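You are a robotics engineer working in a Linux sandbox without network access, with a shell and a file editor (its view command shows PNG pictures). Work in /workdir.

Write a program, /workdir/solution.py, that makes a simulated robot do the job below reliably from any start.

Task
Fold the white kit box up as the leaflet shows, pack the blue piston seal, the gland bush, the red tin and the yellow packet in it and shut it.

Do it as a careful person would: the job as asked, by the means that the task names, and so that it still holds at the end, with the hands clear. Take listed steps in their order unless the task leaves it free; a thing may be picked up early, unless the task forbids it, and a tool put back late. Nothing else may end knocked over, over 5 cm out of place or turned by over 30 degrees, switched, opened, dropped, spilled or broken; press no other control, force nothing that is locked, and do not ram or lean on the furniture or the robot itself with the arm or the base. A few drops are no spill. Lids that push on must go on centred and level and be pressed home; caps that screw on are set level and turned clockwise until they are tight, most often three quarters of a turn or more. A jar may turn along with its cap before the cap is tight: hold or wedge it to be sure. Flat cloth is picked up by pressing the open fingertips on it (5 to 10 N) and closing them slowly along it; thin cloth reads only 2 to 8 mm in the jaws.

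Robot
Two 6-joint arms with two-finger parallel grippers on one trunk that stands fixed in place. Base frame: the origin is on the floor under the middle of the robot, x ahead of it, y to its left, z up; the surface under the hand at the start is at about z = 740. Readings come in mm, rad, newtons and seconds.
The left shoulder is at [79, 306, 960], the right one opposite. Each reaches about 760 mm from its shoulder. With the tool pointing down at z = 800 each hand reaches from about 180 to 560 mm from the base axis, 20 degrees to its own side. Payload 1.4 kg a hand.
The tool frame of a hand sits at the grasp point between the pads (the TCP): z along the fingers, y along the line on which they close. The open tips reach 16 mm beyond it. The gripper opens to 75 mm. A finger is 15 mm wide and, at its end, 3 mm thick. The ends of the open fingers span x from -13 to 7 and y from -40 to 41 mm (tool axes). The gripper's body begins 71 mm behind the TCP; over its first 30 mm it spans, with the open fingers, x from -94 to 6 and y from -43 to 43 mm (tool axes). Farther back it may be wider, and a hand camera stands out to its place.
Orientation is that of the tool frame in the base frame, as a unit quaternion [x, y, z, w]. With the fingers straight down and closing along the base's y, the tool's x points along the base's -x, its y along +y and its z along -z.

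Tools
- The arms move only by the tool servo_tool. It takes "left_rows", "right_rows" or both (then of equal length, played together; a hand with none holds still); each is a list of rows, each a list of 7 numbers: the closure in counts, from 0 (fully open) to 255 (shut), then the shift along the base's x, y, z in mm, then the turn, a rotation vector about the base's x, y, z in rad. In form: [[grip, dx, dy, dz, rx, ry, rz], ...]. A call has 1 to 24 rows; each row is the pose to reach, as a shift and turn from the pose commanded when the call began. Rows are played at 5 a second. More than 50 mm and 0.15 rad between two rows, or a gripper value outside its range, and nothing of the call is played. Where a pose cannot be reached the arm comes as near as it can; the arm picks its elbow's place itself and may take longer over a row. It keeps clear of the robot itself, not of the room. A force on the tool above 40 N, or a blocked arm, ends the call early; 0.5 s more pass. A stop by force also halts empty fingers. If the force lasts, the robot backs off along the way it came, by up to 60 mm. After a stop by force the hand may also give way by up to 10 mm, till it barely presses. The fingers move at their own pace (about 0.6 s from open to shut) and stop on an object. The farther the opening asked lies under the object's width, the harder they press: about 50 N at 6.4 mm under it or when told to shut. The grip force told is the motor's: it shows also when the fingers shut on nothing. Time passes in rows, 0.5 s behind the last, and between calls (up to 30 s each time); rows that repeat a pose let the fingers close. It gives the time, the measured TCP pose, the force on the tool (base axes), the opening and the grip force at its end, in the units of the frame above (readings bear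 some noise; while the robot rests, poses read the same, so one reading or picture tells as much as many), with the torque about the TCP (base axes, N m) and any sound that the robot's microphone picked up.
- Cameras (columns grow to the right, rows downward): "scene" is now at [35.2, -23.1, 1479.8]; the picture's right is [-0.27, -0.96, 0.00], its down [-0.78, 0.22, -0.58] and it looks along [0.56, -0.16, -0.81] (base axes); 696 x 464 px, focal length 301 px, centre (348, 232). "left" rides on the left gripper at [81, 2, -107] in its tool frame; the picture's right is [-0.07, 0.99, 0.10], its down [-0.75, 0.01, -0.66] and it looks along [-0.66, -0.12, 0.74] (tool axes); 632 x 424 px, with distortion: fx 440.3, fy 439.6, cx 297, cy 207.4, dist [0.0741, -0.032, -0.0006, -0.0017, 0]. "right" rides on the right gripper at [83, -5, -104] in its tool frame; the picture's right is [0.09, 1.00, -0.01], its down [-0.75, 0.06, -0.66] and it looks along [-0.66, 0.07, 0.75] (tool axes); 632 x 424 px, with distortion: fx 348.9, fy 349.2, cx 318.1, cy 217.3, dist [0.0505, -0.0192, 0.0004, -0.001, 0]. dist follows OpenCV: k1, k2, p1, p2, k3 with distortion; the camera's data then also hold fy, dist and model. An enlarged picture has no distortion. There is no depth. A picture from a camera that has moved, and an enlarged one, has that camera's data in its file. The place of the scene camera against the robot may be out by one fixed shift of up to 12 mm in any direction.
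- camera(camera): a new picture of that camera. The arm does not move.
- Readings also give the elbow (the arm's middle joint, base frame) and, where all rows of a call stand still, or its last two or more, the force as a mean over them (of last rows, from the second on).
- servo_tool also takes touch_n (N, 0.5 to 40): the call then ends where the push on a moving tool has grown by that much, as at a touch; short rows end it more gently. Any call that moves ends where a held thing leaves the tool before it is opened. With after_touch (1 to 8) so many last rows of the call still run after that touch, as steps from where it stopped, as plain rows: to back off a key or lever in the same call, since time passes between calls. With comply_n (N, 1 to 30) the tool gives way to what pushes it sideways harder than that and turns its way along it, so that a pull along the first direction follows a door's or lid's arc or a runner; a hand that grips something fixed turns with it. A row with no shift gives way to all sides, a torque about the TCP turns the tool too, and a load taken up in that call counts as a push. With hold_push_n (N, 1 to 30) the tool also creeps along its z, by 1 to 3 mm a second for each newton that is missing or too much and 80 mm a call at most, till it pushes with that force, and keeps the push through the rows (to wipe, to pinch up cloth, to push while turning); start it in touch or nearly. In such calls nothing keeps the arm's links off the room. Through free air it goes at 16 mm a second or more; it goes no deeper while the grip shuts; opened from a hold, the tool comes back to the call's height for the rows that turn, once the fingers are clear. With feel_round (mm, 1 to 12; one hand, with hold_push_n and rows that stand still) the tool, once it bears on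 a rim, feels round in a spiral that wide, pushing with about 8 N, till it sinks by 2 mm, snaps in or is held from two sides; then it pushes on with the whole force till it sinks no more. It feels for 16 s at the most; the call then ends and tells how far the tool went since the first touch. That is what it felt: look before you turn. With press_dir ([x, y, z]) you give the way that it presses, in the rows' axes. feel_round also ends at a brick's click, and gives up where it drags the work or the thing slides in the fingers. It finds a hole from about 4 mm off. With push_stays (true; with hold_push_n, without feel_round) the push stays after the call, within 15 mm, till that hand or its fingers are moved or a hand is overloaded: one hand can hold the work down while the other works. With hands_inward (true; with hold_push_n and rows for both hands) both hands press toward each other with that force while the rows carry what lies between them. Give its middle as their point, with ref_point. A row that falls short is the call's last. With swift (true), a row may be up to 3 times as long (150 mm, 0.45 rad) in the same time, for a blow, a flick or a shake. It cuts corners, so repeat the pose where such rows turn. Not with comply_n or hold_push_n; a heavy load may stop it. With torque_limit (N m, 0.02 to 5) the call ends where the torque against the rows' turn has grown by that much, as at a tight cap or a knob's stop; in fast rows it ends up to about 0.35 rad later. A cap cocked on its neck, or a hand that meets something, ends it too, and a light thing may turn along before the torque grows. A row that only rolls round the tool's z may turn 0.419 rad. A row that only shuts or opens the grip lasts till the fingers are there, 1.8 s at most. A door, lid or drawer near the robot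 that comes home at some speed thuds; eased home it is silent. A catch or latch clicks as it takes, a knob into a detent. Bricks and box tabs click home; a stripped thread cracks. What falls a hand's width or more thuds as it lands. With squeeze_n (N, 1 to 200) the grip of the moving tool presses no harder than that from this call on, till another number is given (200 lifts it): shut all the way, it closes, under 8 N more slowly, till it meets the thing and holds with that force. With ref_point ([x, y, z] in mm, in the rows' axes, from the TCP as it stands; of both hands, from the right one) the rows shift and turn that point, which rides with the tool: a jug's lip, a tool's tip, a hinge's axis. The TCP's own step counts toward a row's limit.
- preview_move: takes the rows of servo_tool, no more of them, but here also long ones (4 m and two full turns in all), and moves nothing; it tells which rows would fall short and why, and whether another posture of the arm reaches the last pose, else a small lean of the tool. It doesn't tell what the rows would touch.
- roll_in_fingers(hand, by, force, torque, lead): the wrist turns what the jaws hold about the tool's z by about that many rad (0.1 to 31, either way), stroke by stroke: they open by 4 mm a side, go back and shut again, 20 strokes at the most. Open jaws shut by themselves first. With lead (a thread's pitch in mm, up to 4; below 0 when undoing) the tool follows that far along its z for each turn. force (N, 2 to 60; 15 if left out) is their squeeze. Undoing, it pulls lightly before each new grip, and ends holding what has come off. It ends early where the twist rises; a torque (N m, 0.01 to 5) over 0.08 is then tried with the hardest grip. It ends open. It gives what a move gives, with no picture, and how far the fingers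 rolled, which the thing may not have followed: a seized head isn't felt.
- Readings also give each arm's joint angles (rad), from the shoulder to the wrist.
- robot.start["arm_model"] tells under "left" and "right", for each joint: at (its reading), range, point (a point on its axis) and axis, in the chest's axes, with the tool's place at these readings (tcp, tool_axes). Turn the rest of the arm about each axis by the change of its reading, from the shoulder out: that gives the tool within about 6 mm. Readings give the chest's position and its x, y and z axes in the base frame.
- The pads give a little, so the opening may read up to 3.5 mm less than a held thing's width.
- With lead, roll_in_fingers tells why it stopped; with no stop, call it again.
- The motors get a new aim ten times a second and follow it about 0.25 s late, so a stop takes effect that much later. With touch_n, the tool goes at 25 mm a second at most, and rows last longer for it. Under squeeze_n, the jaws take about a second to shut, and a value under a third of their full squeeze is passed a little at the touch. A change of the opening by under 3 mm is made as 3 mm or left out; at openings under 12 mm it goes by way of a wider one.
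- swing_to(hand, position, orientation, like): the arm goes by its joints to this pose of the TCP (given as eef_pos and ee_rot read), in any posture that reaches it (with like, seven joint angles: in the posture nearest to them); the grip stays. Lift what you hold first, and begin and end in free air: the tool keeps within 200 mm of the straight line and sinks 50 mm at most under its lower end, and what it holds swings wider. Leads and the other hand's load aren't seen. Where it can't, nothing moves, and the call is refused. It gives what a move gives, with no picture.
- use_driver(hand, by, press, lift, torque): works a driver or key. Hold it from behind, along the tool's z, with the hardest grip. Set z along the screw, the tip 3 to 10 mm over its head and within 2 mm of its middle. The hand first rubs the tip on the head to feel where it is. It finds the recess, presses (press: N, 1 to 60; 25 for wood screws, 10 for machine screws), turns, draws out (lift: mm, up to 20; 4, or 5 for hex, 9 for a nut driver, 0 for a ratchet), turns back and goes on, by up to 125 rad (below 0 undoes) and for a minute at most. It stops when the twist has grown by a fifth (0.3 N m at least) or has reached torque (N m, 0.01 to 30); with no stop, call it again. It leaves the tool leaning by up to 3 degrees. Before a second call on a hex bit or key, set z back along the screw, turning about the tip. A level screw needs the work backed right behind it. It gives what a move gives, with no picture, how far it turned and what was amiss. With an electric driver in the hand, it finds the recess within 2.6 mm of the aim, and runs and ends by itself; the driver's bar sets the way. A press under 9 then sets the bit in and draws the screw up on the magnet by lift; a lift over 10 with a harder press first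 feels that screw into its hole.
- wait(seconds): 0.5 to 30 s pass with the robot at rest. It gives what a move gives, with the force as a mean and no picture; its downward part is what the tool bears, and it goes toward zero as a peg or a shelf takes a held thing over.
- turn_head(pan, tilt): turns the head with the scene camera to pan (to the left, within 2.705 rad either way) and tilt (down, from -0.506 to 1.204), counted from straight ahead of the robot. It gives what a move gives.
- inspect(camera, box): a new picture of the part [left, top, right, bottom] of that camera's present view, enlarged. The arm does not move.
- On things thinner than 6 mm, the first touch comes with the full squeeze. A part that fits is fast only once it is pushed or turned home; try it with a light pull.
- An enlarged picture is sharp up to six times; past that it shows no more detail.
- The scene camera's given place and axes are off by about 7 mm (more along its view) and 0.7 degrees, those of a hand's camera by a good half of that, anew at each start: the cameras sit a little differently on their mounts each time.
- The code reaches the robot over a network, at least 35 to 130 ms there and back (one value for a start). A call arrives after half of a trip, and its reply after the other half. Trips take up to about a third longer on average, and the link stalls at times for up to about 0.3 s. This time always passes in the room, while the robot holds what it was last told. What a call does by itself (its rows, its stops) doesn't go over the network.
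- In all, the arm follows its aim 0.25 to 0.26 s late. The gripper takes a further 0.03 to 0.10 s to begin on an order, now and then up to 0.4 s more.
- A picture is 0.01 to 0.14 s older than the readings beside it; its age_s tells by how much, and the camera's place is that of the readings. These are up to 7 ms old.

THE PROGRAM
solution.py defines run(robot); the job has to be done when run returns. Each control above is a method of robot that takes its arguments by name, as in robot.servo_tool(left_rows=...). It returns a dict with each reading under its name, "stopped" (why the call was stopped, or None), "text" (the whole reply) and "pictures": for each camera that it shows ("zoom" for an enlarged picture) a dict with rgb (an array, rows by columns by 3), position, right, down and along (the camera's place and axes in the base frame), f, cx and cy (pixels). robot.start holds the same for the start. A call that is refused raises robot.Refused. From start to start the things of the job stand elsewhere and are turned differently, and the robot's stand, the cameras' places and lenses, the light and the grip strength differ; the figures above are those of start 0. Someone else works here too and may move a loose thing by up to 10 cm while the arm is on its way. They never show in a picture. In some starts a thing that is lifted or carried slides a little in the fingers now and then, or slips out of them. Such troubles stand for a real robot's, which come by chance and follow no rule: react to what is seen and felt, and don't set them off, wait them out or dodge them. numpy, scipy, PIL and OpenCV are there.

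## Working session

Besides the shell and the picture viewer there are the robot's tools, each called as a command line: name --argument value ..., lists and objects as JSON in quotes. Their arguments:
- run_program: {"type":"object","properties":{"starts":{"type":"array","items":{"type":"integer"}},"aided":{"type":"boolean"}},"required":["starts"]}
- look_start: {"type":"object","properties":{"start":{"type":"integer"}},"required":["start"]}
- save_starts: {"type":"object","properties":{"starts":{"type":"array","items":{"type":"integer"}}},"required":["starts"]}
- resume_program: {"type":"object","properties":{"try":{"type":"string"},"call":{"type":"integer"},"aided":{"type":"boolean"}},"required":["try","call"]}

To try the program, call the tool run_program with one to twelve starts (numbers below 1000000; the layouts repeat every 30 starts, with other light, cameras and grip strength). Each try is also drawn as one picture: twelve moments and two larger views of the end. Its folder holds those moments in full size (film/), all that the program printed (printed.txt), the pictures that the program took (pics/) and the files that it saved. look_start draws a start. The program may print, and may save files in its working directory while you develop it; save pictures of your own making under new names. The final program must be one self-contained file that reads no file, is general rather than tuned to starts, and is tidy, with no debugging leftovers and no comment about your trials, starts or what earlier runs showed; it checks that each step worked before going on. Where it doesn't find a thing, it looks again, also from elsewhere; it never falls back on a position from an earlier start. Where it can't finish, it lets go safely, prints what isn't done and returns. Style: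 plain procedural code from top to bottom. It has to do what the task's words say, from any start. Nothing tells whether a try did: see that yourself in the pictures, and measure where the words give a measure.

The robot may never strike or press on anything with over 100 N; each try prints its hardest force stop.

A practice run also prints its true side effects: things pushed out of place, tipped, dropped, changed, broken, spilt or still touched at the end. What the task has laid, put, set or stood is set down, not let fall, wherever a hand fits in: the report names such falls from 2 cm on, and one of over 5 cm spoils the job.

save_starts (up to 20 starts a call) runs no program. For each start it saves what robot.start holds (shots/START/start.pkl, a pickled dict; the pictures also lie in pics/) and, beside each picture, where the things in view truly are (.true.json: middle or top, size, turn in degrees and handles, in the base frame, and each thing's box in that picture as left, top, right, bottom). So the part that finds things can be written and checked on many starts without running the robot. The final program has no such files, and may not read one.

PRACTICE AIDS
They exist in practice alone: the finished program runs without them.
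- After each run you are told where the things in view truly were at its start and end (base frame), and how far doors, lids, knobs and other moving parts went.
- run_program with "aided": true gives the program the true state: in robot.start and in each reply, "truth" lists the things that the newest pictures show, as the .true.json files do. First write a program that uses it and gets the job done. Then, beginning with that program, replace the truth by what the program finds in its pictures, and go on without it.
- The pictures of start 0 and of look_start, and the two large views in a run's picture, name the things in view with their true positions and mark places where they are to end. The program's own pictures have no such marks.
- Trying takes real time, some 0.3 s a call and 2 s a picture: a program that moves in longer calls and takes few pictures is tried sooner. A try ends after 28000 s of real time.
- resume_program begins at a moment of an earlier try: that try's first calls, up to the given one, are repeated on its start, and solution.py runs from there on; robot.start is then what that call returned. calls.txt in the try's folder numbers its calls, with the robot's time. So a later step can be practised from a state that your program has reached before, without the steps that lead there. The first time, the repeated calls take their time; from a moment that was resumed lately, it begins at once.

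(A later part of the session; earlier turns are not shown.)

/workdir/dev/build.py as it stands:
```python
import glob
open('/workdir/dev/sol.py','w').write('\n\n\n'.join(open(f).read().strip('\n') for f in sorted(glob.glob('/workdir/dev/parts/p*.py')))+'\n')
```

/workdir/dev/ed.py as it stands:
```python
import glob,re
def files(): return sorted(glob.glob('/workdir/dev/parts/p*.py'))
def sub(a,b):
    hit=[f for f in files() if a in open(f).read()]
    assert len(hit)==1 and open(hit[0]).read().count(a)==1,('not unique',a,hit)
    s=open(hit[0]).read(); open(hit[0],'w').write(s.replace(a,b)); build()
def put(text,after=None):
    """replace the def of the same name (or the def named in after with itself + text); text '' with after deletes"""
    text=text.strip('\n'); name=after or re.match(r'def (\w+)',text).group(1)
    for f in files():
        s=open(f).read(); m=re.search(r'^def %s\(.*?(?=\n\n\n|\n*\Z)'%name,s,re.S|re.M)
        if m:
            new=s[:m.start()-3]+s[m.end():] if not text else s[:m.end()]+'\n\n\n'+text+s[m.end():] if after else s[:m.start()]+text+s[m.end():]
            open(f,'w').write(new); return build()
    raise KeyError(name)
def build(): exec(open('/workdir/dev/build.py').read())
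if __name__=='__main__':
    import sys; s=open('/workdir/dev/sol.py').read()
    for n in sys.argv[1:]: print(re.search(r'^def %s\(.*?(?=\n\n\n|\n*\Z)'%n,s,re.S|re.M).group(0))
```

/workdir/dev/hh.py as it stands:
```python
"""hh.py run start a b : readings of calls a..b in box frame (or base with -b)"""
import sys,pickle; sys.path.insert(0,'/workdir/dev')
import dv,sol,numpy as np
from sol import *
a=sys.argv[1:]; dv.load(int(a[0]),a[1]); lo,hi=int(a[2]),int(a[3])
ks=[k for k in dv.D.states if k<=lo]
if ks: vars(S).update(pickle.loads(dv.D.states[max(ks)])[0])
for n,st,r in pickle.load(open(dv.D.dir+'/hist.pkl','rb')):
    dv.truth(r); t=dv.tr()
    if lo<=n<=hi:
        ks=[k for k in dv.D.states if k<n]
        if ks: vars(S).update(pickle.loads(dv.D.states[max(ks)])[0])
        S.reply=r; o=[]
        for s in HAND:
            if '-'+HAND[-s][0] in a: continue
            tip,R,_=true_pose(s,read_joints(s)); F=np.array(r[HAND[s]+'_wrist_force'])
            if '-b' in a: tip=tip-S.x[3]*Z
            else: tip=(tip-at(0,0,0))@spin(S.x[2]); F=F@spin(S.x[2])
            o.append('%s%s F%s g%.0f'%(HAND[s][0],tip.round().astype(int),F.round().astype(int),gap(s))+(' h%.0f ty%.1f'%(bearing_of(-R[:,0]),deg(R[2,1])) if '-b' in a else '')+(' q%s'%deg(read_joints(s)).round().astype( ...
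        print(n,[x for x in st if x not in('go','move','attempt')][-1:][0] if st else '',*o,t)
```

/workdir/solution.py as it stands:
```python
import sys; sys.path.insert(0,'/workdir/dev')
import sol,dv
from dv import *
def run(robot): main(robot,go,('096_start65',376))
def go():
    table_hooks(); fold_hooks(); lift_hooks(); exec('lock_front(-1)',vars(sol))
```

```bash
cd /workdir && cat runs/101_start65/log.txt; python3 dev/hh.py 101 65 392 430; python3 dev/ed.py fold_wing stand_wing_up; grep -B4 -A8 "passed its limit" runs/096_start85/log.txt | cut -c1-200
```

```text
396 roll_front t340 [442, -1, -102, 0] L90 R90 LF90 RF90 LB89 RB89 F88 T97 I52 | l e[-2  1 -2] F[ 0 -1 -3] g30
STOP 398 stopped in row 2 (left hand): the held thing left the tool; the commanded pose is now the measured one
STOP 402 stopped in row 2 (left hand): the held thing left the tool; the commanded pose is now the measured one
STOP 406 stopped in row 2 (left hand): the held thing left the tool; the commanded pose is now the measured one
NOTE 414 heard: click, click
426 look t366 0.83 [ 6.2 -1.4  0.7] F89/89
426 end real60 t366 [444, 0, -102, 0] T85 I94
392 roll_front l[-45 -60  27] F[0 1 4] g54 r[14 19 -4] F[ 3  1 28] g0 [442, -1, -102, 0] T97 I20
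394 roll_front l[-45 -69  14] F[0 1 3] g45 r[14 19 -4] F[ 2  0 27] g0 [442, -1, -102, 0] I46
396 roll_front l[-46 -62  12] F[ 0 -1  3] g30 r[14 19 -4] F[ 1  1 27] g0 [442, -1, -102, 0] I52
398 latch_front l[-46 -64  13] F[ 0 -1  1] g18 r[ 7 25  5] F[-1  2  1] g0 [445, -1, -102, 0] T82 I84
400 latch_front l[-46 -62   8] F[ 0 -2  4] g22 r[13 21 -1] F[ 3  1 27] g0 [445, -1, -102, 0] T88 I75
402 latch_front l[-44 -66   9] F[ 1 -1 -1] g14 r[ 7 25  5] F[0 1 4] g0 [445, -1, -102, 0] T73 I99
404 latch_front l[-44 -67   7] F[0 2 1] g17 r[14 19 -6] F[ 3  1 26] g0 [445, -1, -102, 0] 
406 latch_front l[-44 -68   6] F[ 0  0 -1] g11 r[ 7 25  5] F[-1  1  5] g0 [445, -1, -102, 0] F90 T70 I108
408 latch_front l[-44 -69   6] F[ 0  3 -2] g11 r[13 21 -1] F[ 1  1 26] g0 [445, -1, -102, 0] 
410 latch_front l[-44 -69   6] F[2 7 0] g9 r[13 20 -4] F[ 2  1 28] g0 [445, -1, -102, 0] 
412 latch_front l[-45 -71   5] F[1 4 1] g9 r[ 71 -76  43] F[ 2 -1 28] g0 [443, 0, -101, 1] T74 I107
414 latch_front l[-45 -72   4] F[0 3 4] g9 r[ 71 -76  42] F[ 2 -1 26] g0 [443, 0, -101, 1] T81 I100
416 latch_front l[-45 -72   5] F[1 4 1] g9 r[ 71 -76  42] F[ 2 -1 26] g0 [443, 0, -101, 0] 
418 latch_front l[-45 -82   6] F[-1 -2  0] g40 r[ 71 -75  41] F[ 3 -1 27] g0 [444, 0, -102, 0] T85 I94
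420 park l[-45 -82   6] F[-1 -1  0] g40 r[192 -24 100] F[ 1 -2  0] g75 [444, 0, -102, 0] 
421 park l[-45 -82   6] F[ 0 -1  1] g40 r[192 -23  99] F[ 1 -2  0] g75 [444, 0, -102, 0] 
423 lock_front l[-108  -73   80] F[1 3 0] g40 r[192 -23  99] F[ 1 -3  0] g75 [444, 0, -102, 0] 
def fold_wing(s):
    R = tool([-s * sn(32), sn(20), -cs(32)])
    go(s, *rise(s, 150), (at(s * 160, 160, 150), R, 0),
       *[(at(s * x, 200, z), R) for x, z in [(145, 30), (140, 16), (125, 16), (108, 16)]])
    crank(s, 82.1, 200, 26, 42, R, 15)
    go(s, (at(s * 160, 160, 120), R), (at(s * 170, 90, 110), tool([-s * .2, 0, -1], [s * .5, -1, 0]), 75))
def stand_wing_up(s):
    for _ in range(5):
        park(s)
        if attempt(lay_lid, -s) and look(("back", angle("back") - 15, angle("back") + 10)):
            done = attempt(fold_wing, s)
            if look((("wing", s), 30, 115), hands=[s]) and done:
                attempt(let_lid_up, -s)
        if angle(("wing", s)) > 80:
            return
    raise Stuck(f"the lid's {HAND[s]} wing does not stay up")
458 look t417 0.86 [ 2.4 -2.8  0.1]
472 twist_flap t440 [344, -21, -87, 0] B38 Lid4 Fl63 | r e[ 1 -1 -1] F[0 0 0] g25
474 look t440 0.83 [ 3.1 -3.   0.1] B39/38 Fl65/?
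482 look t455 0.90 [-10.2  -4.3   0. ] B33/34 rock33/34
STOP 504 stopped in row 3 (left hand): the force on the tool passed its limit at 40 N (the readings are from after the 
PRINT fold_wing: stopped in row 3 (left hand): the force on the tool passed its limit at 40 N (the readings are from after the stop); the commanded pose is now the measured one
516 look t479 0.87 [-10.   -4.2  -0.1] LW91/92 rock33/34
523 look t493 0.89 [-9.7 -4.2 -0.1] B33/34 rock33/34
551 look t513 0.74 [-10.4  -4.   -0. ] RW93/93 rock33/34
566 look t534 0.81 [ 3.1 -3.2 -0. ] B37/?
576 close b [4.4 1.2] [90.0]
590 pick t555 [344, -22, -87, 0] B36 Lid0 LW92 RW93 | l e[ 0 -3  0] F[0 0 0] g50
595 look t559 0.84 [ 2.8 -3.3 -0.1]
611 put [ 384.6  -58.4 -177.1] [ 380.  -54. -105.]
```

```bash
cd /workdir && python3 dev/ed.py crank; for s in 61 62 64 67 68 70 71 72 75 79 85; do python3 dev/hh.py 96 $s 400 900 | grep crank | awk '{print}' | grep -E "(L|R)W1[5-9]" | tail -4 | cut -c1-130 | sed "s/^/$s /" | sed 's/\[[0-9]*, .*\]//' ; done
```

```text
def crank(s, crease, y, radius, fold, R, force):
    """Push a raised panel round its crease as far as it goes and press it flat, so that it springs back upright."""
    def arc(a, f, way):
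        push = f * along(-s * sn(way), 0, cs(way))
        return at(s * (crease + radius * cs(a) + 5 * sn(a)), y, 1 + radius * sn(a) - 5 * cs(a)) + .3 * push, R, 0, push

    needed = 2
    for _ in range(16):
        go(s, arc(fold + 18, needed, fold + 12), speed=6, ramp=4)
        push = push_now(s)
        x, _, z = (tip_now(s) - .3 * push - at(s * crease, y, 1)) @ spin(S.x[2])
        fold = deg(np.arctan2(z, s * x) + 5 / np.hypot(x, z)) % 360
        needed = np.clip(push @ along(-s * sn(fold), 0, cs(fold)), 0, 16)
        if fold > 150:
            break
    go(s, arc(fold + 10, needed + 3, fold + 15), *[arc(170, force, 180)] * 2, ramp=5)
    go(s, arc(fold, 0, 0), (arc(fold, 0, 0)[0] + along(s * 30, 0, 50), R), speed=15, ramp=8)
61 574 crank l[-65 198  13] F[-6 -5  6] g0 r[ 23 177   1] F[ 1 -1 15] g0  LW150
61 576 crank l[-65 197   3] F[-4 -4 18] g0 r[ 23 177   1] F[ 0  0 14] g0  LW172
61 613 crank l[-23 176   1] F[-1 -1 15] g0 r[ 65 194   6] F[ 5 -1  8] g0  RW172
62 539 crank l[-68 197  10] F[-5 -1  7] g0 r[ 20 175   1] F[-1  0 16] g0  LW156
62 541 crank l[-69 196   3] F[-3 -3 18] g0 r[ 20 175   1] F[ 0 -1 14] g0  LW172
62 580 crank l[-24 177   1] F[ 0 -3 15] g0 r[ 64 199  10] F[ 4 -2  6] g0  RW163
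62 582 crank l[-24 177   1] F[ 0 -1 15] g0 r[ 65 198   3] F[ 2 -1 15] g0  RW172
64 771 crank l[-65 197  10] F[-5 -3  8] g0 r[ 24 175   1] F[ 1 -2 16] g0  LW159
64 773 crank l[-66 195   4] F[-3 -2 17] g0 r[ 24 175   1] F[ 2 -3 17] g0  LW172
64 810 crank l[-21 175   2] F[ 0 -2 15] g0 r[ 63 198  10] F[ 5 -3  5] g0  RW164
64 812 crank l[-21 175   2] F[ 0 -1 15] g0 r[ 65 198   4] F[ 2 -1 15] g0  RW172
67 608 crank l[-64 198  11] F[-4 -2  7] g0 r[ 22 177   2] F[ 1 -2 15] g0  LW157
67 610 crank l[-66 197   3] F[-1  0 17] g0 r[ 22 177   2] F[ 0 -2 14] g0  LW172
67 647 crank l[-22 177   0] F[-1 -2 15] g0 r[ 64 199  13] F[ 4 -3  5] g0  RW153
67 649 crank l[-22 177   0] F[-1 -2 15] g0 r[ 65 198   4] F[ 3 -3 17] g0  RW172
68 531 crank l[-66 199   9] F[-5 -1  4] g0 r[ 22 177   1] F[ 0 -2 14] g0  LW164
68 533 crank l[-68 198   2] F[-3 -1 16] g0 r[ 22 177   1] F[ 0 -1 14] g0  LW172
68 570 crank l[-24 176  -2] F[-1 -1 14] g0 r[ 65 197  11] F[5 0 6] g0  RW154
68 572 crank l[-24 176  -2] F[ 0 -2 14] g0 r[ 66 196   3] F[ 2 -1 18] g0  RW172
70 521 crank l[-65 199  13] F[-4 -1  7] g0 r[ 21 175   1] F[ 1 -1 16] g0  LW153
70 523 crank l[-66 198   3] F[-3 -3 17] g0 r[ 21 175   1] F[ 1 -1 14] g0  LW172
70 562 crank l[-22 177   1] F[-1  0 16] g0 r[ 63 198   9] F[ 4 -3  7] g0  RW167
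70 564 crank l[-21 176   1] F[ 0  0 15] g0 r[ 65 197   4] F[ 1  1 16] g0  RW172
71 578 crank l[-62 199  11] F[-4 -2  6] g0 r[ 20 175   1] F[ 0  0 14] g0  LW162
71 580 crank l[-64 198   3] F[-3 -1 19] g0 r[ 20 176   1] F[ 0 -1 14] g0  LW172
71 619 crank l[-22 177   1] F[-1  0 15] g0 r[ 64 196   6] F[ 5 -3  9] g0  RW172
72 748 crank l[-65 199   9] F[-5 -4  8] g0 r[ 21 176   1] F[ 0 -1 14] g0  LW163
72 750 crank l[-67 198   3] F[-3 -1 17] g0 r[ 21 176   1] F[ 1 -2 14] g0  LW172
72 789 crank l[-24 178   1] F[ 0 -3 15] g0 r[ 63 200   9] F[4 0 6] g0  RW165
72 791 crank l[-24 178   1] F[-1 -4 16] g0 r[ 65 199   3] F[ 1  2 18] g0  RW172
75 606 crank l[-65 198   8] F[-3 -2  6] g0 r[ 23 177   2] F[ 1 -3 16] g0  LW165
75 608 crank l[-67 197   4] F[-3 -4 18] g0 r[ 23 177   1] F[ 1 -3 16] g0  LW172
75 645 crank l[-23 176   1] F[-1 -2 16] g0 r[ 63 197   9] F[ 4 -4  7] g0  RW165
75 647 crank l[-23 176   1] F[-2 -2 16] g0 r[ 65 197   4] F[ 1 -1 15] g0  RW172
79 559 crank l[-70 199  15] F[-5  0  3] g0 r[ 21 177   1] F[-2  0 15] g0  LW151
79 561 crank l[-66 199   8] F[-6 -5  8] g0 r[ 21 177   1] F[-1 -1 14] g0  LW172
79 600 crank l[-23 177   1] F[-1 -3 16] g0 r[ 65 197  11] F[4 0 6] g0  RW154
79 602 crank l[-23 177   1] F[-2 -2 16] g0 r[ 66 196   3] F[ 4  0 18] g0  RW172
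85 502 crank l[-65 198  13] F[-5 -4  5] g0 r[ 23 177   1] F[ 1 -3 15] g0  LW155
85 504 crank l[-64 199   9] F[-1  0  3] g0 r[ 20 179   5] F[-1  0  0] g0  LW170
85 545 crank l[-23 177   1] F[-2 -1 16] g0 r[ 66 195   3] F[ 4 -3 18] g0  RW172
```

```bash
cd /workdir && cp dev/sol.py solution.py && python3 -m py_compile solution.py
```

```text
(no output)
```

run_program --starts '[100,101,102,103,104,105,106,107,108,109,110,111]'

```text
start 100: the program ran to its end; ended at 807 s after 879 calls; force stops 0; side effects: none; picture: runs/102_start100/film.png
truly, at the start (base frame, mm): white kit box middle [329.0, 61.0, 735.0], turned -87.0 degrees; blue piston seal middle [423.0, 333.0, 743.0], turned 120.0 degrees; white kit box inside top [331.0, 62.0, 736.0], turned -87.0 degrees; gland bush middle [264.0, 235.0, 742.0], turned 155.0 degrees; red tin middle [439.0, -266.0, 743.0], turned 148.0 degrees; yellow packet middle [643.0, -187.0, 743.0], turned -12.0 degrees; white kit box right side middle [335.0, -48.0, 735.0], turned to 0.0 degrees (shut 90.0, open 0.0); white kit box right front ear middle [236.0, -53.0, 735.0], turned to -0.0 degrees (shut 90.0, open 0.0); white kit box right back ear middle [431.0, -42.0, 735.0], turned to 0.0 degrees (shut 90.0, open 0.0); white kit box left side middle [323.0, 170.0, 735.0], turned to 0.0 degrees (shut 90.0, open 0.0); white kit box left front ear middle [224.0, 165.0, 735.0], turned to -0.0 degrees (shut 90.0, open 0.0); white kit box front wall middle [232.0, 56.0, 735.0], turned to -0.0 degrees (shut 90.0, open 0.0); white kit box left back ear middle [419.0, 176.0, 735.0], turned to 0.0 degrees (shut 90.0, open 0.0); white kit box wall top middle [206.0, 55.0, 735.0], turned to -0.0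 degrees (shut 90.0, open 0.0); white kit box back wall middle [426.0, 67.0, 735.0], turned to -0.0 degrees (shut 90.0, open 0.0); white kit box inner wall middle [181.0, 53.0, 735.0], turned to -0.0 degrees (shut 90.0, open 0.0)
truly, at the end (base frame, mm): white kit box middle [339.0, -20.0, 735.0], turned -87.0 degrees; white kit box inside top [341.0, -20.0, 736.0], turned -87.0 degrees
truly, parts that move: white kit box right side turns from 90 (shut) to 0 (open) degrees: 0 at the start, 0 to 161.2 on the way, 91.7 at the end; white kit box right front ear turns from 90 (shut) to 0 (open) degrees: -0 at the start, -78.9 to 172 on the way, 89.6 at the end; white kit box right back ear turns from 90 (shut) to 0 (open) degrees: 0 at the start, -78.9 to 172 on the way, 89.5 at the end; white kit box left side turns from 90 (shut) to 0 (open) degrees: 0 at the start, 0 to 161.1 on the way, 89.9 at the end; white kit box left front ear turns from 90 (shut) to 0 (open) degrees: -0 at the start, -78.9 to 172 on the way, 89.6 at the end; white kit box front wall turns from 90 (shut) to 0 (open) degrees: -0 at the start, -0 to 90.6 on the way, 89.4 at the end; white kit box left back ear turns from 90 (shut) to 0 (open) degrees: 0 at the start, -78.9 to 172 on the way, 89.4 at the end; white kit box wall top turns from 90 (shut) to 0 (open) degrees: -0 at the start, -0.6 to 98.1 on the way, 85.5 at the end
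The box is folded, packed and shut.

start 101: the program ran to its end; ended at 934 s after 999 calls; force stops 0; side effects: sk seal on the floor; sk seal was dropped, not set down; picture: runs/102_start101/film.png
truly, at the start (base frame, mm): white kit box middle [448.0, -66.0, 750.0], turned -123.0 degrees; blue piston seal middle [576.0, 135.0, 756.0], turned -129.0 degrees; white kit box inside top [449.0, -67.0, 752.0], turned -123.0 degrees; gland bush middle [542.0, 288.0, 758.0], turned 174.0 degrees; red tin middle [295.0, -173.0, 758.0], turned -42.0 degrees; yellow packet middle [344.0, -364.0, 757.0], turned -32.0 degrees; white kit box right side middle [389.0, -158.0, 750.0], turned to 0.0 degrees (shut 90.0, open 0.0); white kit box right front ear middle [306.0, -105.0, 750.0], turned to -0.0 degrees (shut 90.0, open 0.0); white kit box right back ear middle [470.0, -210.0, 750.0], turned to 0.0 degrees (shut 90.0, open 0.0); white kit box front wall middle [366.0, -14.0, 750.0], turned to -0.0 degrees (shut 90.0, open 0.0); white kit box wall top middle [345.0, 0.0, 750.0], turned to -0.0 degrees (shut 90.0, open 0.0); white kit box back wall middle [529.0, -118.0, 750.0], turned to -0.0 degrees (shut 90.0, open 0.0); white kit box right lid wing middle [556.0, -253.0, 750.0], turned to 0.0 degrees (shut 90.0, open 0.0); white kit box inner wall middle [323.0, 13.0, 750.0], turned to 0.0 degrees (shut 90.0, open 0.0); white kit box lid middle [607.0, -168.0, 750.0], turned to 0.0 degrees (shut 90.0, open 0.0); white kit box left side middle [507.0, 26.0, 750.0], turned to 0.0 degrees (shut 90.0, open 0.0)
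truly, at the end (base frame, mm): white kit box middle [347.0, 19.0, 750.0], turned -86.0 degrees; blue piston seal middle [398.0, 301.0, 16.0], turned -111.0 degrees; white kit box inside top [348.0, 19.0, 752.0], turned -86.0 degrees; gland bush middle [542.0, 288.0, 758.0], turned 174.0 degrees; red tin middle [438.0, -341.0, 758.0], turned -110.0 degrees; yellow packet middle [344.0, -364.0, 757.0], turned -32.0 degrees
truly, parts that move: white kit box right side turns from 90 (shut) to 0 (open) degrees: 0 at the start, 0 to 160.8 on the way, 90 at the end; white kit box right front ear turns from 90 (shut) to 0 (open) degrees: -0 at the start, -78.1 to 172 on the way, 89.6 at the end; white kit box right back ear turns from 90 (shut) to 0 (open) degrees: 0 at the start, -78 to 172 on the way, 90.8 at the end; white kit box front wall turns from 90 (shut) to 0 (open) degrees: -0 at the start, -0 to 90.6 on the way, 89.4 at the end; white kit box wall top turns from 90 (shut) to 0 (open) degrees: -0 at the start, -0 to 98.2 on the way, 84.8 at the end; white kit box back wall turns from 90 (shut) to 0 (open) degrees: -0 at the start, -1.1 to 85.3 on the way, 35.2 at the end; white kit box right lid wing turns from 90 (shut) to 0 (open) degrees: 0 at the start, -1.1 to 172 on the way, 94 at the end; white kit box inner wall turns from 90 (shut) to 0 (open) degrees: 0 at the start, -6.2 to 110.7 on the way, 94.2 at the end
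carry_in: the blue piston seal is not where it was seen
carry_in: the blue piston seal is not where it was seen
carry_in: the blue piston seal is not where it was seen
carry_in: the blue piston seal is not where it was seen
carry_in: the blue piston seal is not where it was seen
carry_in: the blue piston seal is not where it was seen
Gave up because the blue piston seal cannot be brought into the box. Not done: pack the blue piston seal, pack the gland bush, pack the red tin, pack the yellow packet, shut the box.

start 102: the program ran to its end; ended at 995 s after 1079 calls; force stops 0; side effects: none; picture: runs/102_start102/film.png
truly, at the start (base frame, mm): white kit box middle [499.0, -54.0, 737.0], turned -133.0 degrees; blue piston seal middle [356.0, 259.0, 744.0], turned 32.0 degrees; white kit box inside top [500.0, -56.0, 738.0], turned -133.0 degrees; gland bush middle [395.0, -311.0, 744.0], turned 101.0 degrees; red tin middle [392.0, -195.0, 744.0], turned -14.0 degrees; yellow packet middle [583.0, 235.0, 744.0], turned -151.0 degrees; white kit box inner wall middle [390.0, 46.0, 737.0], turned to 0.0 degrees (shut 90.0, open 0.0); white kit box wall top middle [409.0, 29.0, 737.0], turned to -0.0 degrees (shut 90.0, open 0.0); white kit box right front ear middle [352.0, -67.0, 737.0], turned to -0.0 degrees (shut 90.0, open 0.0); white kit box front wall middle [428.0, 11.0, 737.0], turned to -0.0 degrees (shut 90.0, open 0.0); white kit box right side middle [424.0, -135.0, 737.0], turned to 0.0 degrees (shut 90.0, open 0.0); white kit box left front ear middle [500.0, 93.0, 737.0], turned to -0.0 degrees (shut 90.0, open 0.0); white kit box right back ear middle [495.0, -200.0, 737.0], turned to 0.0 degrees (shut 90.0,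 open 0.0); white kit box left side middle [573.0, 26.0, 737.0], turned to 0.0 degrees (shut 90.0, open 0.0); white kit box back wall middle [570.0, -120.0, 737.0], turned to -0.0 degrees (shut 90.0, open 0.0); white kit box right lid wing middle [572.0, -257.0, 737.0], turned to 0.0 degrees (shut 90.0, open 0.0)
truly, at the end (base frame, mm): white kit box middle [334.0, 2.0, 737.0], turned -84.0 degrees; white kit box inside top [335.0, 2.0, 738.0], turned -84.0 degrees
truly, parts that move: white kit box inner wall turns from 90 (shut) to 0 (open) degrees: 0 at the start, 0 to 108.8 on the way, 89.8 at the end; white kit box wall top turns from 90 (shut) to 0 (open) degrees: -0 at the start, -0 to 98 on the way, 89.3 at the end; white kit box right front ear turns from 90 (shut) to 0 (open) degrees: -0 at the start, -78.7 to 172 on the way, 89.6 at the end; white kit box front wall turns from 90 (shut) to 0 (open) degrees: -0 at the start, -0.1 to 90.6 on the way, 89.4 at the end; white kit box right side turns from 90 (shut) to 0 (open) degrees: 0 at the start, 0 to 161 on the way, 90 at the end; white kit box left front ear turns from 90 (shut) to 0 (open) degrees: -0 at the start, -77.7 to 172 on the way, 89.6 at the end; white kit box right back ear turns from 90 (shut) to 0 (open) degrees: 0 at the start, -78.7 to 172 on the way, 89.4 at the end; white kit box left side turns from 90 (shut) to 0 (open) degrees: 0 at the start, 0 to 160.7 on the way, 91.6 at the end
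advance_blank: the red tin is not in the jaws
The box is folded, packed and shut.

start 103: the program ran to its end; ended at 762 s after 867 calls; force stops 0; side effects: none; picture: runs/102_start103/film.png
truly, at the start (base frame, mm): white kit box middle [424.0, 150.0, 733.0], turned -95.0 degrees; blue piston seal middle [497.0, -66.0, 740.0], turned -130.0 degrees; white kit box inside top [425.0, 150.0, 734.0], turned -95.0 degrees; gland bush middle [626.0, -230.0, 741.0], turned 37.0 degrees; red tin middle [446.0, 320.0, 740.0], turned 114.0 degrees; yellow packet middle [374.0, 341.0, 740.0], turned 163.0 degrees; white kit box left front ear middle [334.0, 268.0, 733.0], turned to -0.0 degrees (shut 90.0, open 0.0); white kit box left side middle [433.0, 259.0, 733.0], turned to 0.0 degrees (shut 90.0, open 0.0); white kit box front wall middle [327.0, 159.0, 733.0], turned to -0.0 degrees (shut 90.0, open 0.0); white kit box wall top middle [301.0, 161.0, 733.0], turned to -0.0 degrees (shut 90.0, open 0.0); white kit box inner wall middle [276.0, 163.0, 733.0], turned to 0.0 degrees (shut 90.0, open 0.0); white kit box left back ear middle [529.0, 251.0, 733.0], turned to 0.0 degrees (shut 90.0, open 0.0); white kit box back wall middle [520.0, 142.0, 733.0], turned to -0.0 degrees (shut 90.0, open 0.0); white kit box right front ear middle [315.0, 50.0, 733.0], turned to -0.0 degrees (shut 90.0, open 0.0); white kit box right side middle [414.0, 42.0, 733.0], turned to 0.0 degrees (shut 90.0, open 0.0); white kit box left lid wing middle [623.0, 233.0, 733.0], turned to 0.0 degrees (shut 90.0, open 0.0)
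truly, at the end (base frame, mm): white kit box middle [336.0, -1.0, 733.0], turned -88.0 degrees; white kit box inside top [338.0, 0.0, 734.0], turned -88.0 degrees
truly, parts that move: white kit box left front ear turns from 90 (shut) to 0 (open) degrees: -0 at the start, -78.2 to 172 on the way, 89.6 at the end; white kit box left side turns from 90 (shut) to 0 (open) degrees: 0 at the start, 0 to 160.8 on the way, 90.7 at the end; white kit box front wall turns from 90 (shut) to 0 (open) degrees: -0 at the start, -0 to 90.6 on the way, 89.4 at the end; white kit box wall top turns from 90 (shut) to 0 (open) degrees: -0 at the start, -0.3 to 97.9 on the way, 84.3 at the end; white kit box inner wall turns from 90 (shut) to 0 (open) degrees: 0 at the start, -7.3 to 109.8 on the way, 95 at the end; white kit box left back ear turns from 90 (shut) to 0 (open) degrees: 0 at the start, -78.1 to 172 on the way, 89.4 at the end; white kit box back wall turns from 90 (shut) to 0 (open) degrees: -0 at the start, -0.8 to 90.5 on the way, 88.3 at the end; white kit box right front ear turns from 90 (shut) to 0 (open) degrees: -0 at the start, -78.9 to 172 on the way, 89.6 at the end
The box is folded, packed and shut.

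start 104: the program ran to its end; ended at 997 s after 1056 calls; force stops 0; side effects: none; picture: runs/102_start104/film.png
truly, at the start (base frame, mm): white kit box middle [331.0, 111.0, 741.0], turned -123.0 degrees; blue piston seal middle [339.0, -203.0, 749.0], turned 74.0 degrees; white kit box inside top [332.0, 110.0, 743.0], turned -123.0 degrees; gland bush middle [321.0, 300.0, 749.0], turned 29.0 degrees; red tin middle [272.0, -127.0, 749.0], turned 7.0 degrees; yellow packet middle [195.0, 356.0, 750.0], turned -120.0 degrees; white kit box right side middle [271.0, 19.0, 741.0], turned to 0.0 degrees (shut 90.0, open 0.0); white kit box right back ear middle [352.0, -33.0, 741.0], turned to 0.0 degrees (shut 90.0, open 0.0); white kit box left front ear middle [306.0, 256.0, 741.0], turned to -0.0 degrees (shut 90.0, open 0.0); white kit box left side middle [390.0, 203.0, 741.0], turned to 0.0 degrees (shut 90.0, open 0.0); white kit box right front ear middle [188.0, 73.0, 741.0], turned to -0.0 degrees (shut 90.0, open 0.0); white kit box right lid wing middle [437.0, -76.0, 741.0], turned to 0.0 degrees (shut 90.0, open 0.0); white kit box left back ear middle [470.0, 150.0, 741.0], turned to 0.0 degrees (shut 90.0, open 0.0); white kit box back wall middle [412.0, 58.0, 742.0], turned to 0.0 degrees (shut 90.0, open 0.0); white kit box front wall middle [249.0, 164.0, 741.0], turned to 0.0 degrees (shut 90.0, open 0.0); white kit box wall top middle [228.0, 178.0, 741.0], turned to 0.0 degrees (shut 90.0, open 0.0)
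truly, at the end (base frame, mm): white kit box middle [351.0, -79.0, 741.0], turned -92.0 degrees; white kit box inside top [353.0, -80.0, 743.0], turned -92.0 degrees; leaflet middle [599.0, 467.0, 873.0], turned -87.0 degrees; white kit box right side middle [347.0, -166.0, 764.0], turned to 89.9 degrees (shut 90.0, open 0.0); white kit box right lid wing middle [352.0, -160.0, 768.0], turned to 94.4 degrees (shut 90.0, open 0.0)
truly, parts that move: white kit box right side turns from 90 (shut) to 0 (open) degrees: 0 at the start, 0 to 160.9 on the way, 89.9 at the end; white kit box right back ear turns from 90 (shut) to 0 (open) degrees: 0 at the start, -78.5 to 172 on the way, 89.4 at the end; white kit box left front ear turns from 90 (shut) to 0 (open) degrees: -0 at the start, -49.7 to 172 on the way, 89.6 at the end; white kit box left side turns from 90 (shut) to 0 (open) degrees: 0 at the start, 0 to 153.1 on the way, 89.5 at the end; white kit box right front ear turns from 90 (shut) to 0 (open) degrees: -0 at the start, -78.5 to 172 on the way, 89.6 at the end; white kit box right lid wing turns from 90 (shut) to 0 (open) degrees: 0 at the start, 0 to 172 on the way, 94.4 at the end; white kit box left back ear turns from 90 (shut) to 0 (open) degrees: 0 at the start, -49.6 to 172 on the way, 89.4 at the end; white kit box back wall turns from 90 (shut) to 0 (open) degrees: 0 at the start, -1.1 to 90.6 on the way, 87.3 at the end
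carry_in: the blue piston seal is not in the jaws
The box is folded, packed and shut.

start 105: the program ran to its end; ended at 1019 s after 1108 calls; force stops 0; side effects: none; picture: runs/102_start105/film.png
truly, at the start (base frame, mm): white kit box middle [458.0, -31.0, 745.0], turned -83.0 degrees; blue piston seal middle [506.0, -234.0, 752.0], turned -96.0 degrees; white kit box inside top [460.0, -31.0, 747.0], turned -83.0 degrees; gland bush middle [306.0, -209.0, 753.0], turned 132.0 degrees; red tin middle [461.0, 220.0, 753.0], turned 10.0 degrees; yellow packet middle [341.0, 167.0, 752.0], turned 103.0 degrees; white kit box left front ear middle [346.0, 65.0, 745.0], turned to -0.0 degrees (shut 90.0, open 0.0); white kit box left side middle [445.0, 77.0, 745.0], turned to 0.0 degrees (shut 90.0, open 0.0); white kit box wall top middle [336.0, -46.0, 745.0], turned to -0.0 degrees (shut 90.0, open 0.0); white kit box inner wall middle [311.0, -49.0, 745.0], turned to 0.0 degrees (shut 90.0, open 0.0); white kit box front wall middle [362.0, -43.0, 745.0], turned to -0.0 degrees (shut 90.0, open 0.0); white kit box right front ear middle [372.0, -151.0, 745.0], turned to -0.0 degrees (shut 90.0, open 0.0); white kit box left back ear middle [540.0, 89.0, 745.0], turned to 0.0 degrees (shut 90.0, open 0.0); white kit box right side middle [471.0, -139.0, 745.0], turned to 0.0 degrees (shut 90.0, open 0.0); white kit box back wall middle [554.0, -19.0, 745.0], turned to -0.0 degrees (shut 90.0, open 0.0); white kit box right back ear middle [566.0, -128.0, 745.0], turned to 0.0 degrees (shut 90.0, open 0.0)
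truly, at the end (base frame, mm): white kit box middle [328.0, -8.0, 745.0], turned -86.0 degrees; white kit box inside top [330.0, -8.0, 747.0], turned -86.0 degrees
truly, parts that move: white kit box left front ear turns from 90 (shut) to 0 (open) degrees: -0 at the start, -78.8 to 172 on the way, 89.6 at the end; white kit box left side turns from 90 (shut) to 0 (open) degrees: 0 at the start, 0 to 161 on the way, 91.6 at the end; white kit box wall top turns from 90 (shut) to 0 (open) degrees: -0 at the start, -7.9 to 98.9 on the way, 79.6 at the end; white kit box inner wall turns from 90 (shut) to 0 (open) degrees: 0 at the start, -1.4 to 121 on the way, 99.3 at the end; white kit box front wall turns from 90 (shut) to 0 (open) degrees: -0 at the start, -0 to 91.8 on the way, 89.5 at the end; white kit box right front ear turns from 90 (shut) to 0 (open) degrees: -0 at the start, -78.7 to 172 on the way, 89.6 at the end; white kit box left back ear turns from 90 (shut) to 0 (open) degrees: 0 at the start, -78.8 to 172 on the way, 89.5 at the end; white kit box right side turns from 90 (shut) to 0 (open) degrees: 0 at the start, 0 to 161 on the way, 90.2 at the end
The box is folded, packed and shut.

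start 106: the program ran to its end; ended at 778 s after 835 calls; force stops 0; side effects: none; picture: runs/102_start106/film.png
truly, at the start (base frame, mm): white kit box middle [361.0, 7.0, 735.0], turned -92.0 degrees; blue piston seal middle [283.0, 229.0, 742.0], turned 62.0 degrees; white kit box inside top [363.0, 7.0, 737.0], turned -92.0 degrees; gland bush middle [517.0, 226.0, 742.0], turned -103.0 degrees; red tin middle [344.0, -291.0, 743.0], turned -123.0 degrees; yellow packet middle [295.0, -183.0, 743.0], turned -99.0 degrees; white kit box right side middle [357.0, -102.0, 735.0], turned to 0.0 degrees (shut 90.0, open 0.0); white kit box right front ear middle [257.0, -98.0, 735.0], turned to -0.0 degrees (shut 90.0, open 0.0); white kit box front wall middle [264.0, 11.0, 735.0], turned to -0.0 degrees (shut 90.0, open 0.0); white kit box right back ear middle [453.0, -106.0, 735.0], turned to 0.0 degrees (shut 90.0, open 0.0); white kit box left front ear middle [266.0, 120.0, 735.0], turned to -0.0 degrees (shut 90.0, open 0.0); white kit box wall top middle [238.0, 12.0, 735.0], turned to -0.0 degrees (shut 90.0, open 0.0); white kit box left side middle [365.0, 116.0, 735.0], turned to 0.0 degrees (shut 90.0, open 0.0); white kit box inner wall middle [213.0, 13.0, 735.0], turned to 0.0 degrees (shut 90.0, open 0.0); white kit box back wall middle [458.0, 3.0, 735.0], turned to -0.0 degrees (shut 90.0, open 0.0); white kit box left back ear middle [461.0, 112.0, 735.0], turned to 0.0 degrees (shut 90.0, open 0.0)
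truly, at the end (base frame, mm): white kit box middle [337.0, -16.0, 735.0], turned -87.0 degrees; white kit box inside top [339.0, -16.0, 737.0], turned -87.0 degrees
truly, parts that move: white kit box right side turns from 90 (shut) to 0 (open) degrees: 0 at the start, 0 to 161.1 on the way, 90 at the end; white kit box right front ear turns from 90 (shut) to 0 (open) degrees: -0 at the start, -78.9 to 172 on the way, 89.6 at the end; white kit box front wall turns from 90 (shut) to 0 (open) degrees: -0 at the start, -0.1 to 90.6 on the way, 89.4 at the end; white kit box right back ear turns from 90 (shut) to 0 (open) degrees: 0 at the start, -78.9 to 172 on the way, 89.4 at the end; white kit box left front ear turns from 90 (shut) to 0 (open) degrees: -0 at the start, -77.9 to 172 on the way, 89.6 at the end; white kit box wall top turns from 90 (shut) to 0 (open) degrees: -0 at the start, -0 to 97.5 on the way, 91.2 at the end; white kit box left side turns from 90 (shut) to 0 (open) degrees: 0 at the start, 0 to 160.8 on the way, 90.6 at the end; white kit box inner wall turns from 90 (shut) to 0 (open) degrees: 0 at the start, -4.4 to 109.8 on the way, 87.9 at the end
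The box is folded, packed and shut.

start 107: the program ran to its end; ended at 792 s after 890 calls; force stops 0; side effects: none; picture: runs/102_start107/film.png
truly, at the start (base frame, mm): white kit box middle [394.0, -47.0, 732.0], turned -108.0 degrees; blue piston seal middle [377.0, -275.0, 739.0], turned -141.0 degrees; white kit box inside top [396.0, -48.0, 733.0], turned -108.0 degrees; gland bush middle [367.0, 194.0, 739.0], turned 61.0 degrees; red tin middle [480.0, 137.0, 740.0], turned -126.0 degrees; yellow packet middle [298.0, -251.0, 740.0], turned 111.0 degrees; white kit box right side middle [362.0, -151.0, 732.0], turned to 0.0 degrees (shut 90.0, open 0.0); white kit box right front ear middle [267.0, -121.0, 732.0], turned to -0.0 degrees (shut 90.0, open 0.0); white kit box right back ear middle [453.0, -180.0, 732.0], turned to 0.0 degrees (shut 90.0, open 0.0); white kit box inner wall middle [253.0, -3.0, 732.0], turned to 0.0 degrees (shut 90.0, open 0.0); white kit box left front ear middle [333.0, 87.0, 732.0], turned to -0.0 degrees (shut 90.0, open 0.0); white kit box wall top middle [277.0, -10.0, 732.0], turned to -0.0 degrees (shut 90.0, open 0.0); white kit box front wall middle [302.0, -18.0, 732.0], turned to -0.0 degrees (shut 90.0, open 0.0); white kit box back wall middle [487.0, -76.0, 732.0], turned to -0.0 degrees (shut 90.0, open 0.0); white kit box right lid wing middle [547.0, -199.0, 732.0], turned to 0.0 degrees (shut 90.0, open 0.0); white kit box left side middle [427.0, 57.0, 732.0], turned to 0.0 degrees (shut 90.0, open 0.0)
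truly, at the end (base frame, mm): white kit box middle [329.0, -11.0, 732.0], turned -86.0 degrees; white kit box inside top [331.0, -11.0, 733.0], turned -86.0 degrees
truly, parts that move: white kit box right side turns from 90 (shut) to 0 (open) degrees: 0 at the start, 0 to 161.4 on the way, 89.9 at the end; white kit box right front ear turns from 90 (shut) to 0 (open) degrees: -0 at the start, -78.9 to 172 on the way, 89.6 at the end; white kit box right back ear turns from 90 (shut) to 0 (open) degrees: 0 at the start, -78.9 to 172 on the way, 89.4 at the end; white kit box inner wall turns from 90 (shut) to 0 (open) degrees: 0 at the start, -6.4 to 109.6 on the way, 92.1 at the end; white kit box left front ear turns from 90 (shut) to 0 (open) degrees: -0 at the start, -78.6 to 172 on the way, 89.6 at the end; white kit box wall top turns from 90 (shut) to 0 (open) degrees: -0 at the start, -0.5 to 98 on the way, 87.8 at the end; white kit box front wall turns from 90 (shut) to 0 (open) degrees: -0 at the start, -0.1 to 90.6 on the way, 89.4 at the end; white kit box back wall turns from 90 (shut) to 0 (open) degrees: -0 at the start, -1.1 to 90.5 on the way, 89.9 at the end
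The box is folded, packed and shut.

start 108: the program ran to its end; ended at 754 s after 820 calls; force stops 0; side effects: none; picture: runs/102_start108/film.png
truly, at the start (base frame, mm): white kit box middle [430.0, -151.0, 745.0], turned -111.0 degrees; blue piston seal middle [495.0, 230.0, 751.0], turned 166.0 degrees; white kit box inside top [432.0, -151.0, 746.0], turned -111.0 degrees; gland bush middle [384.0, -326.0, 752.0], turned -167.0 degrees; red tin middle [427.0, -393.0, 752.0], turned -58.0 degrees; yellow packet middle [304.0, 177.0, 752.0], turned 83.0 degrees; white kit box left front ear middle [377.0, -13.0, 745.0], turned to -0.0 degrees (shut 90.0, open 0.0); white kit box inner wall middle [292.0, -97.0, 745.0], turned to 0.0 degrees (shut 90.0, open 0.0); white kit box right front ear middle [298.0, -216.0, 745.0], turned to -0.0 degrees (shut 90.0, open 0.0); white kit box wall top middle [316.0, -106.0, 745.0], turned to -0.0 degrees (shut 90.0, open 0.0); white kit box right side middle [391.0, -252.0, 745.0], turned to 0.0 degrees (shut 90.0, open 0.0); white kit box front wall middle [340.0, -115.0, 745.0], turned to -0.0 degrees (shut 90.0, open 0.0); white kit box left side middle [470.0, -49.0, 745.0], turned to 0.0 degrees (shut 90.0, open 0.0); white kit box right back ear middle [480.0, -287.0, 745.0], turned to 0.0 degrees (shut 90.0, open 0.0); white kit box back wall middle [521.0, -186.0, 745.0], turned to -0.0 degrees (shut 90.0, open 0.0); white kit box left back ear middle [560.0, -84.0, 745.0], turned to 0.0 degrees (shut 90.0, open 0.0)
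truly, at the end (base frame, mm): white kit box middle [321.0, -70.0, 745.0], turned -86.0 degrees; white kit box inside top [323.0, -70.0, 746.0], turned -86.0 degrees; white kit box right side middle [327.0, -157.0, 767.0], turned to 90.0 degrees (shut 90.0, open 0.0); white kit box right lid wing middle [332.0, -151.0, 769.0], turned to 92.8 degrees (shut 90.0, open 0.0)
truly, parts that move: white kit box left front ear turns from 90 (shut) to 0 (open) degrees: -0 at the start, -78.4 to 172 on the way, 89.6 at the end; white kit box inner wall turns from 90 (shut) to 0 (open) degrees: 0 at the start, -6.7 to 108.7 on the way, 93.8 at the end; white kit box right front ear turns from 90 (shut) to 0 (open) degrees: -0 at the start, -78.9 to 172 on the way, 89.6 at the end; white kit box wall top turns from 90 (shut) to 0 (open) degrees: -0 at the start, -0 to 97.6 on the way, 85.3 at the end; white kit box right side turns from 90 (shut) to 0 (open) degrees: 0 at the start, 0 to 161.3 on the way, 90 at the end; white kit box front wall turns from 90 (shut) to 0 (open) degrees: -0 at the start, -0 to 90.6 on the way, 89.4 at the end; white kit box left side turns from 90 (shut) to 0 (open) degrees: 0 at the start, 0 to 160.9 on the way, 90.1 at the end; white kit box right back ear turns from 90 (shut) to 0 (open) degrees: 0 at the start, -78.9 to 172 on the way, 89.4 at the end
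The box is folded, packed and shut.

start 109: the program ran to its end; ended at 637 s after 687 calls; force stops 0; side effects: none; picture: runs/102_start109/film.png
truly, at the start (base frame, mm): white kit box middle [507.0, -129.0, 746.0], turned -120.0 degrees; blue piston seal middle [487.0, 108.0, 752.0], turned -118.0 degrees; white kit box inside top [508.0, -130.0, 747.0], turned -120.0 degrees; gland bush middle [387.0, 191.0, 753.0], turned 19.0 degrees; red tin middle [445.0, -426.0, 753.0], turned 14.0 degrees; yellow packet middle [306.0, -287.0, 753.0], turned 54.0 degrees; white kit box inner wall middle [379.0, -54.0, 746.0], turned to 0.0 degrees (shut 90.0, open 0.0); white kit box wall top middle [401.0, -67.0, 746.0], turned to -0.0 degrees (shut 90.0, open 0.0); white kit box right front ear middle [366.0, -173.0, 746.0], turned to -0.0 degrees (shut 90.0, open 0.0); white kit box front wall middle [423.0, -80.0, 746.0], turned to -0.0 degrees (shut 90.0, open 0.0); white kit box right side middle [452.0, -223.0, 746.0], turned to 0.0 degrees (shut 90.0, open 0.0); white kit box left front ear middle [476.0, 15.0, 746.0], turned to -0.0 degrees (shut 90.0, open 0.0); white kit box right back ear middle [535.0, -272.0, 746.0], turned to 0.0 degrees (shut 90.0, open 0.0); white kit box left side middle [562.0, -35.0, 746.0], turned to 0.0 degrees (shut 90.0, open 0.0); white kit box back wall middle [590.0, -178.0, 746.0], turned to -0.0 degrees (shut 90.0, open 0.0); white kit box right lid wing middle [622.0, -311.0, 746.0], turned to 0.0 degrees (shut 90.0, open 0.0)
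truly, at the end (base frame, mm): white kit box middle [500.0, -145.0, 746.0], turned -112.0 degrees; blue piston seal middle [357.0, 316.0, 752.0], turned -90.0 degrees; white kit box inside top [502.0, -145.0, 747.0], turned -112.0 degrees; gland bush middle [387.0, 191.0, 753.0], turned 19.0 degrees; red tin middle [445.0, -426.0, 753.0], turned 14.0 degrees; yellow packet middle [338.0, -342.0, 753.0], turned -9.0 degrees; white kit box right side middle [468.0, -225.0, 768.0], turned to 89.8 degrees (shut 90.0, open 0.0); white kit box right front ear middle [413.0, -172.0, 768.0], turned to 89.7 degrees (shut 90.0, open 0.0)
truly, parts that move: white kit box inner wall turns from 90 (shut) to 0 (open) degrees: 0 at the start, -6.1 to 20.5 on the way, 9.7 at the end; white kit box wall top turns from 90 (shut) to 0 (open) degrees: -0 at the start, -0 to 118.7 on the way, 62.6 at the end; white kit box right front ear turns from 90 (shut) to 0 (open) degrees: -0 at the start, -78.9 to 172 on the way, 89.7 at the end; white kit box front wall turns from 90 (shut) to 0 (open) degrees: -0 at the start, -0 to 90.8 on the way, 52.1 at the end; white kit box right side turns from 90 (shut) to 0 (open) degrees: 0 at the start, 0 to 161.5 on the way, 89.8 at the end; white kit box left front ear turns from 90 (shut) to 0 (open) degrees: -0 at the start, -78.9 to 172 on the way, 90.8 at the end; white kit box right back ear turns from 90 (shut) to 0 (open) degrees: 0 at the start, -78.9 to 172 on the way, 89.1 at the end; white kit box left side turns from 90 (shut) to 0 (open) degrees: 0 at the start, 0 to 161.4 on the way, 90.7 at the end
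roll_front: the inner wall has slipped off the finger
roll_front: the inner wall has slipped off the finger
roll_front: the inner wall has slipped off the finger
roll_front: the inner wall has slipped off the finger
roll_front: the inner wall has slipped off the finger
Gave up because the front wall's tabs do not click home. Not done: fold the box, pack the blue piston seal, pack the gland bush, pack the red tin, pack the yellow packet, shut the box.

start 110: the program ran to its end; ended at 839 s after 918 calls; force stops 0; side effects: none; picture: runs/102_start110/film.png
truly, at the start (base frame, mm): white kit box middle [472.0, -26.0, 749.0], turned -118.0 degrees; blue piston seal middle [434.0, 179.0, 757.0], turned -121.0 degrees; white kit box inside top [474.0, -27.0, 751.0], turned -118.0 degrees; gland bush middle [535.0, -256.0, 756.0], turned 63.0 degrees; red tin middle [524.0, 199.0, 757.0], turned 107.0 degrees; yellow packet middle [427.0, -255.0, 756.0], turned -110.0 degrees; white kit box inner wall middle [342.0, 45.0, 749.0], turned to 0.0 degrees (shut 90.0, open 0.0); white kit box right side middle [420.0, -122.0, 749.0], turned to 0.0 degrees (shut 90.0, open 0.0); white kit box wall top middle [364.0, 32.0, 749.0], turned to -0.0 degrees (shut 90.0, open 0.0); white kit box right front ear middle [333.0, -75.0, 749.0], turned to -0.0 degrees (shut 90.0, open 0.0); white kit box front wall middle [387.0, 20.0, 749.0], turned to -0.0 degrees (shut 90.0, open 0.0); white kit box left front ear middle [437.0, 117.0, 749.0], turned to -0.0 degrees (shut 90.0, open 0.0); white kit box right back ear middle [505.0, -168.0, 749.0], turned to 0.0 degrees (shut 90.0, open 0.0); white kit box left side middle [524.0, 70.0, 749.0],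 turned to 0.0 degrees (shut 90.0, open 0.0); white kit box back wall middle [557.0, -72.0, 749.0], turned to -0.0 degrees (shut 90.0, open 0.0); white kit box right lid wing middle [593.0, -204.0, 749.0], turned to 0.0 degrees (shut 90.0, open 0.0)
truly, at the end (base frame, mm): white kit box middle [327.0, -57.0, 749.0], turned -82.0 degrees; white kit box inside top [329.0, -57.0, 751.0], turned -82.0 degrees; white kit box right side middle [339.0, -143.0, 772.0], turned to 89.7 degrees (shut 90.0, open 0.0); white kit box right lid wing middle [343.0, -137.0, 774.0], turned to 92.2 degrees (shut 90.0, open 0.0)
truly, parts that move: white kit box inner wall turns from 90 (shut) to 0 (open) degrees: 0 at the start, -8.1 to 109.6 on the way, 92.5 at the end; white kit box right side turns from 90 (shut) to 0 (open) degrees: 0 at the start, 0 to 160.9 on the way, 89.7 at the end; white kit box wall top turns from 90 (shut) to 0 (open) degrees: -0 at the start, -0 to 97.8 on the way, 86.5 at the end; white kit box right front ear turns from 90 (shut) to 0 (open) degrees: -0 at the start, -78.4 to 172 on the way, 89.6 at the end; white kit box front wall turns from 90 (shut) to 0 (open) degrees: -0 at the start, -0 to 90.6 on the way, 89.3 at the end; white kit box left front ear turns from 90 (shut) to 0 (open) degrees: -0 at the start, -76.6 to 172 on the way, 89.6 at the end; white kit box right back ear turns from 90 (shut) to 0 (open) degrees: 0 at the start, -78.4 to 172 on the way, 89.4 at the end; white kit box left side turns from 90 (shut) to 0 (open) degrees: 0 at the start, 0 to 160.7 on the way, 89.7 at the end
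carry_in: the gland bush is not in the jaws
The box is folded, packed and shut.

start 111: the program ran to its end; ended at 889 s after 965 calls; force stops 0; side effects: none; picture: runs/102_start111/film.png
truly, at the start (base frame, mm): white kit box middle [364.0, 62.0, 736.0], turned -83.0 degrees; blue piston seal middle [416.0, -168.0, 744.0], turned 103.0 degrees; white kit box inside top [365.0, 62.0, 738.0], turned -83.0 degrees; gland bush middle [471.0, 407.0, 744.0], turned 131.0 degrees; red tin middle [321.0, -132.0, 744.0], turned 78.0 degrees; yellow packet middle [315.0, 441.0, 745.0], turned -47.0 degrees; white kit box right front ear middle [278.0, -58.0, 736.0], turned to -0.0 degrees (shut 90.0, open 0.0); white kit box front wall middle [268.0, 50.0, 736.0], turned to -0.0 degrees (shut 90.0, open 0.0); white kit box wall top middle [242.0, 47.0, 736.0], turned to -0.0 degrees (shut 90.0, open 0.0); white kit box inner wall middle [217.0, 44.0, 736.0], turned to 0.0 degrees (shut 90.0, open 0.0); white kit box right side middle [377.0, -47.0, 736.0], turned to 0.0 degrees (shut 90.0, open 0.0); white kit box left side middle [351.0, 170.0, 736.0], turned to 0.0 degrees (shut 90.0, open 0.0); white kit box left back ear middle [446.0, 181.0, 736.0], turned to 0.0 degrees (shut 90.0, open 0.0); white kit box left front ear middle [252.0, 158.0, 736.0], turned to -0.0 degrees (shut 90.0, open 0.0); white kit box right back ear middle [472.0, -35.0, 736.0], turned to 0.0 degrees (shut 90.0, open 0.0); white kit box back wall middle [460.0, 73.0, 736.0], turned to -0.0 degrees (shut 90.0, open 0.0)
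truly, at the end (base frame, mm): white kit box middle [340.0, -42.0, 736.0], turned -88.0 degrees; white kit box inside top [342.0, -42.0, 738.0], turned -88.0 degrees
truly, parts that move: white kit box right front ear turns from 90 (shut) to 0 (open) degrees: -0 at the start, -78.9 to 172 on the way, 89.6 at the end; white kit box front wall turns from 90 (shut) to 0 (open) degrees: -0 at the start, -0.1 to 90.6 on the way, 89.4 at the end; white kit box wall top turns from 90 (shut) to 0 (open) degrees: -0 at the start, -0 to 97 on the way, 84.8 at the end; white kit box inner wall turns from 90 (shut) to 0 (open) degrees: 0 at the start, -4.8 to 110 on the way, 94.2 at the end; white kit box right side turns from 90 (shut) to 0 (open) degrees: 0 at the start, 0 to 161.2 on the way, 89.9 at the end; white kit box left side turns from 90 (shut) to 0 (open) degrees: 0 at the start, 0 to 161.1 on the way, 89.7 at the end; white kit box left back ear turns from 90 (shut) to 0 (open) degrees: 0 at the start, -78.8 to 172 on the way, 89.4 at the end; white kit box left front ear turns from 90 (shut) to 0 (open) degrees: -0 at the start, -78.9 to 172 on the way, 89.6 at the end
carry_in: the gland bush is not in the jaws
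carry_in: the red tin is not in the jaws
The box is folded, packed and shut.
```

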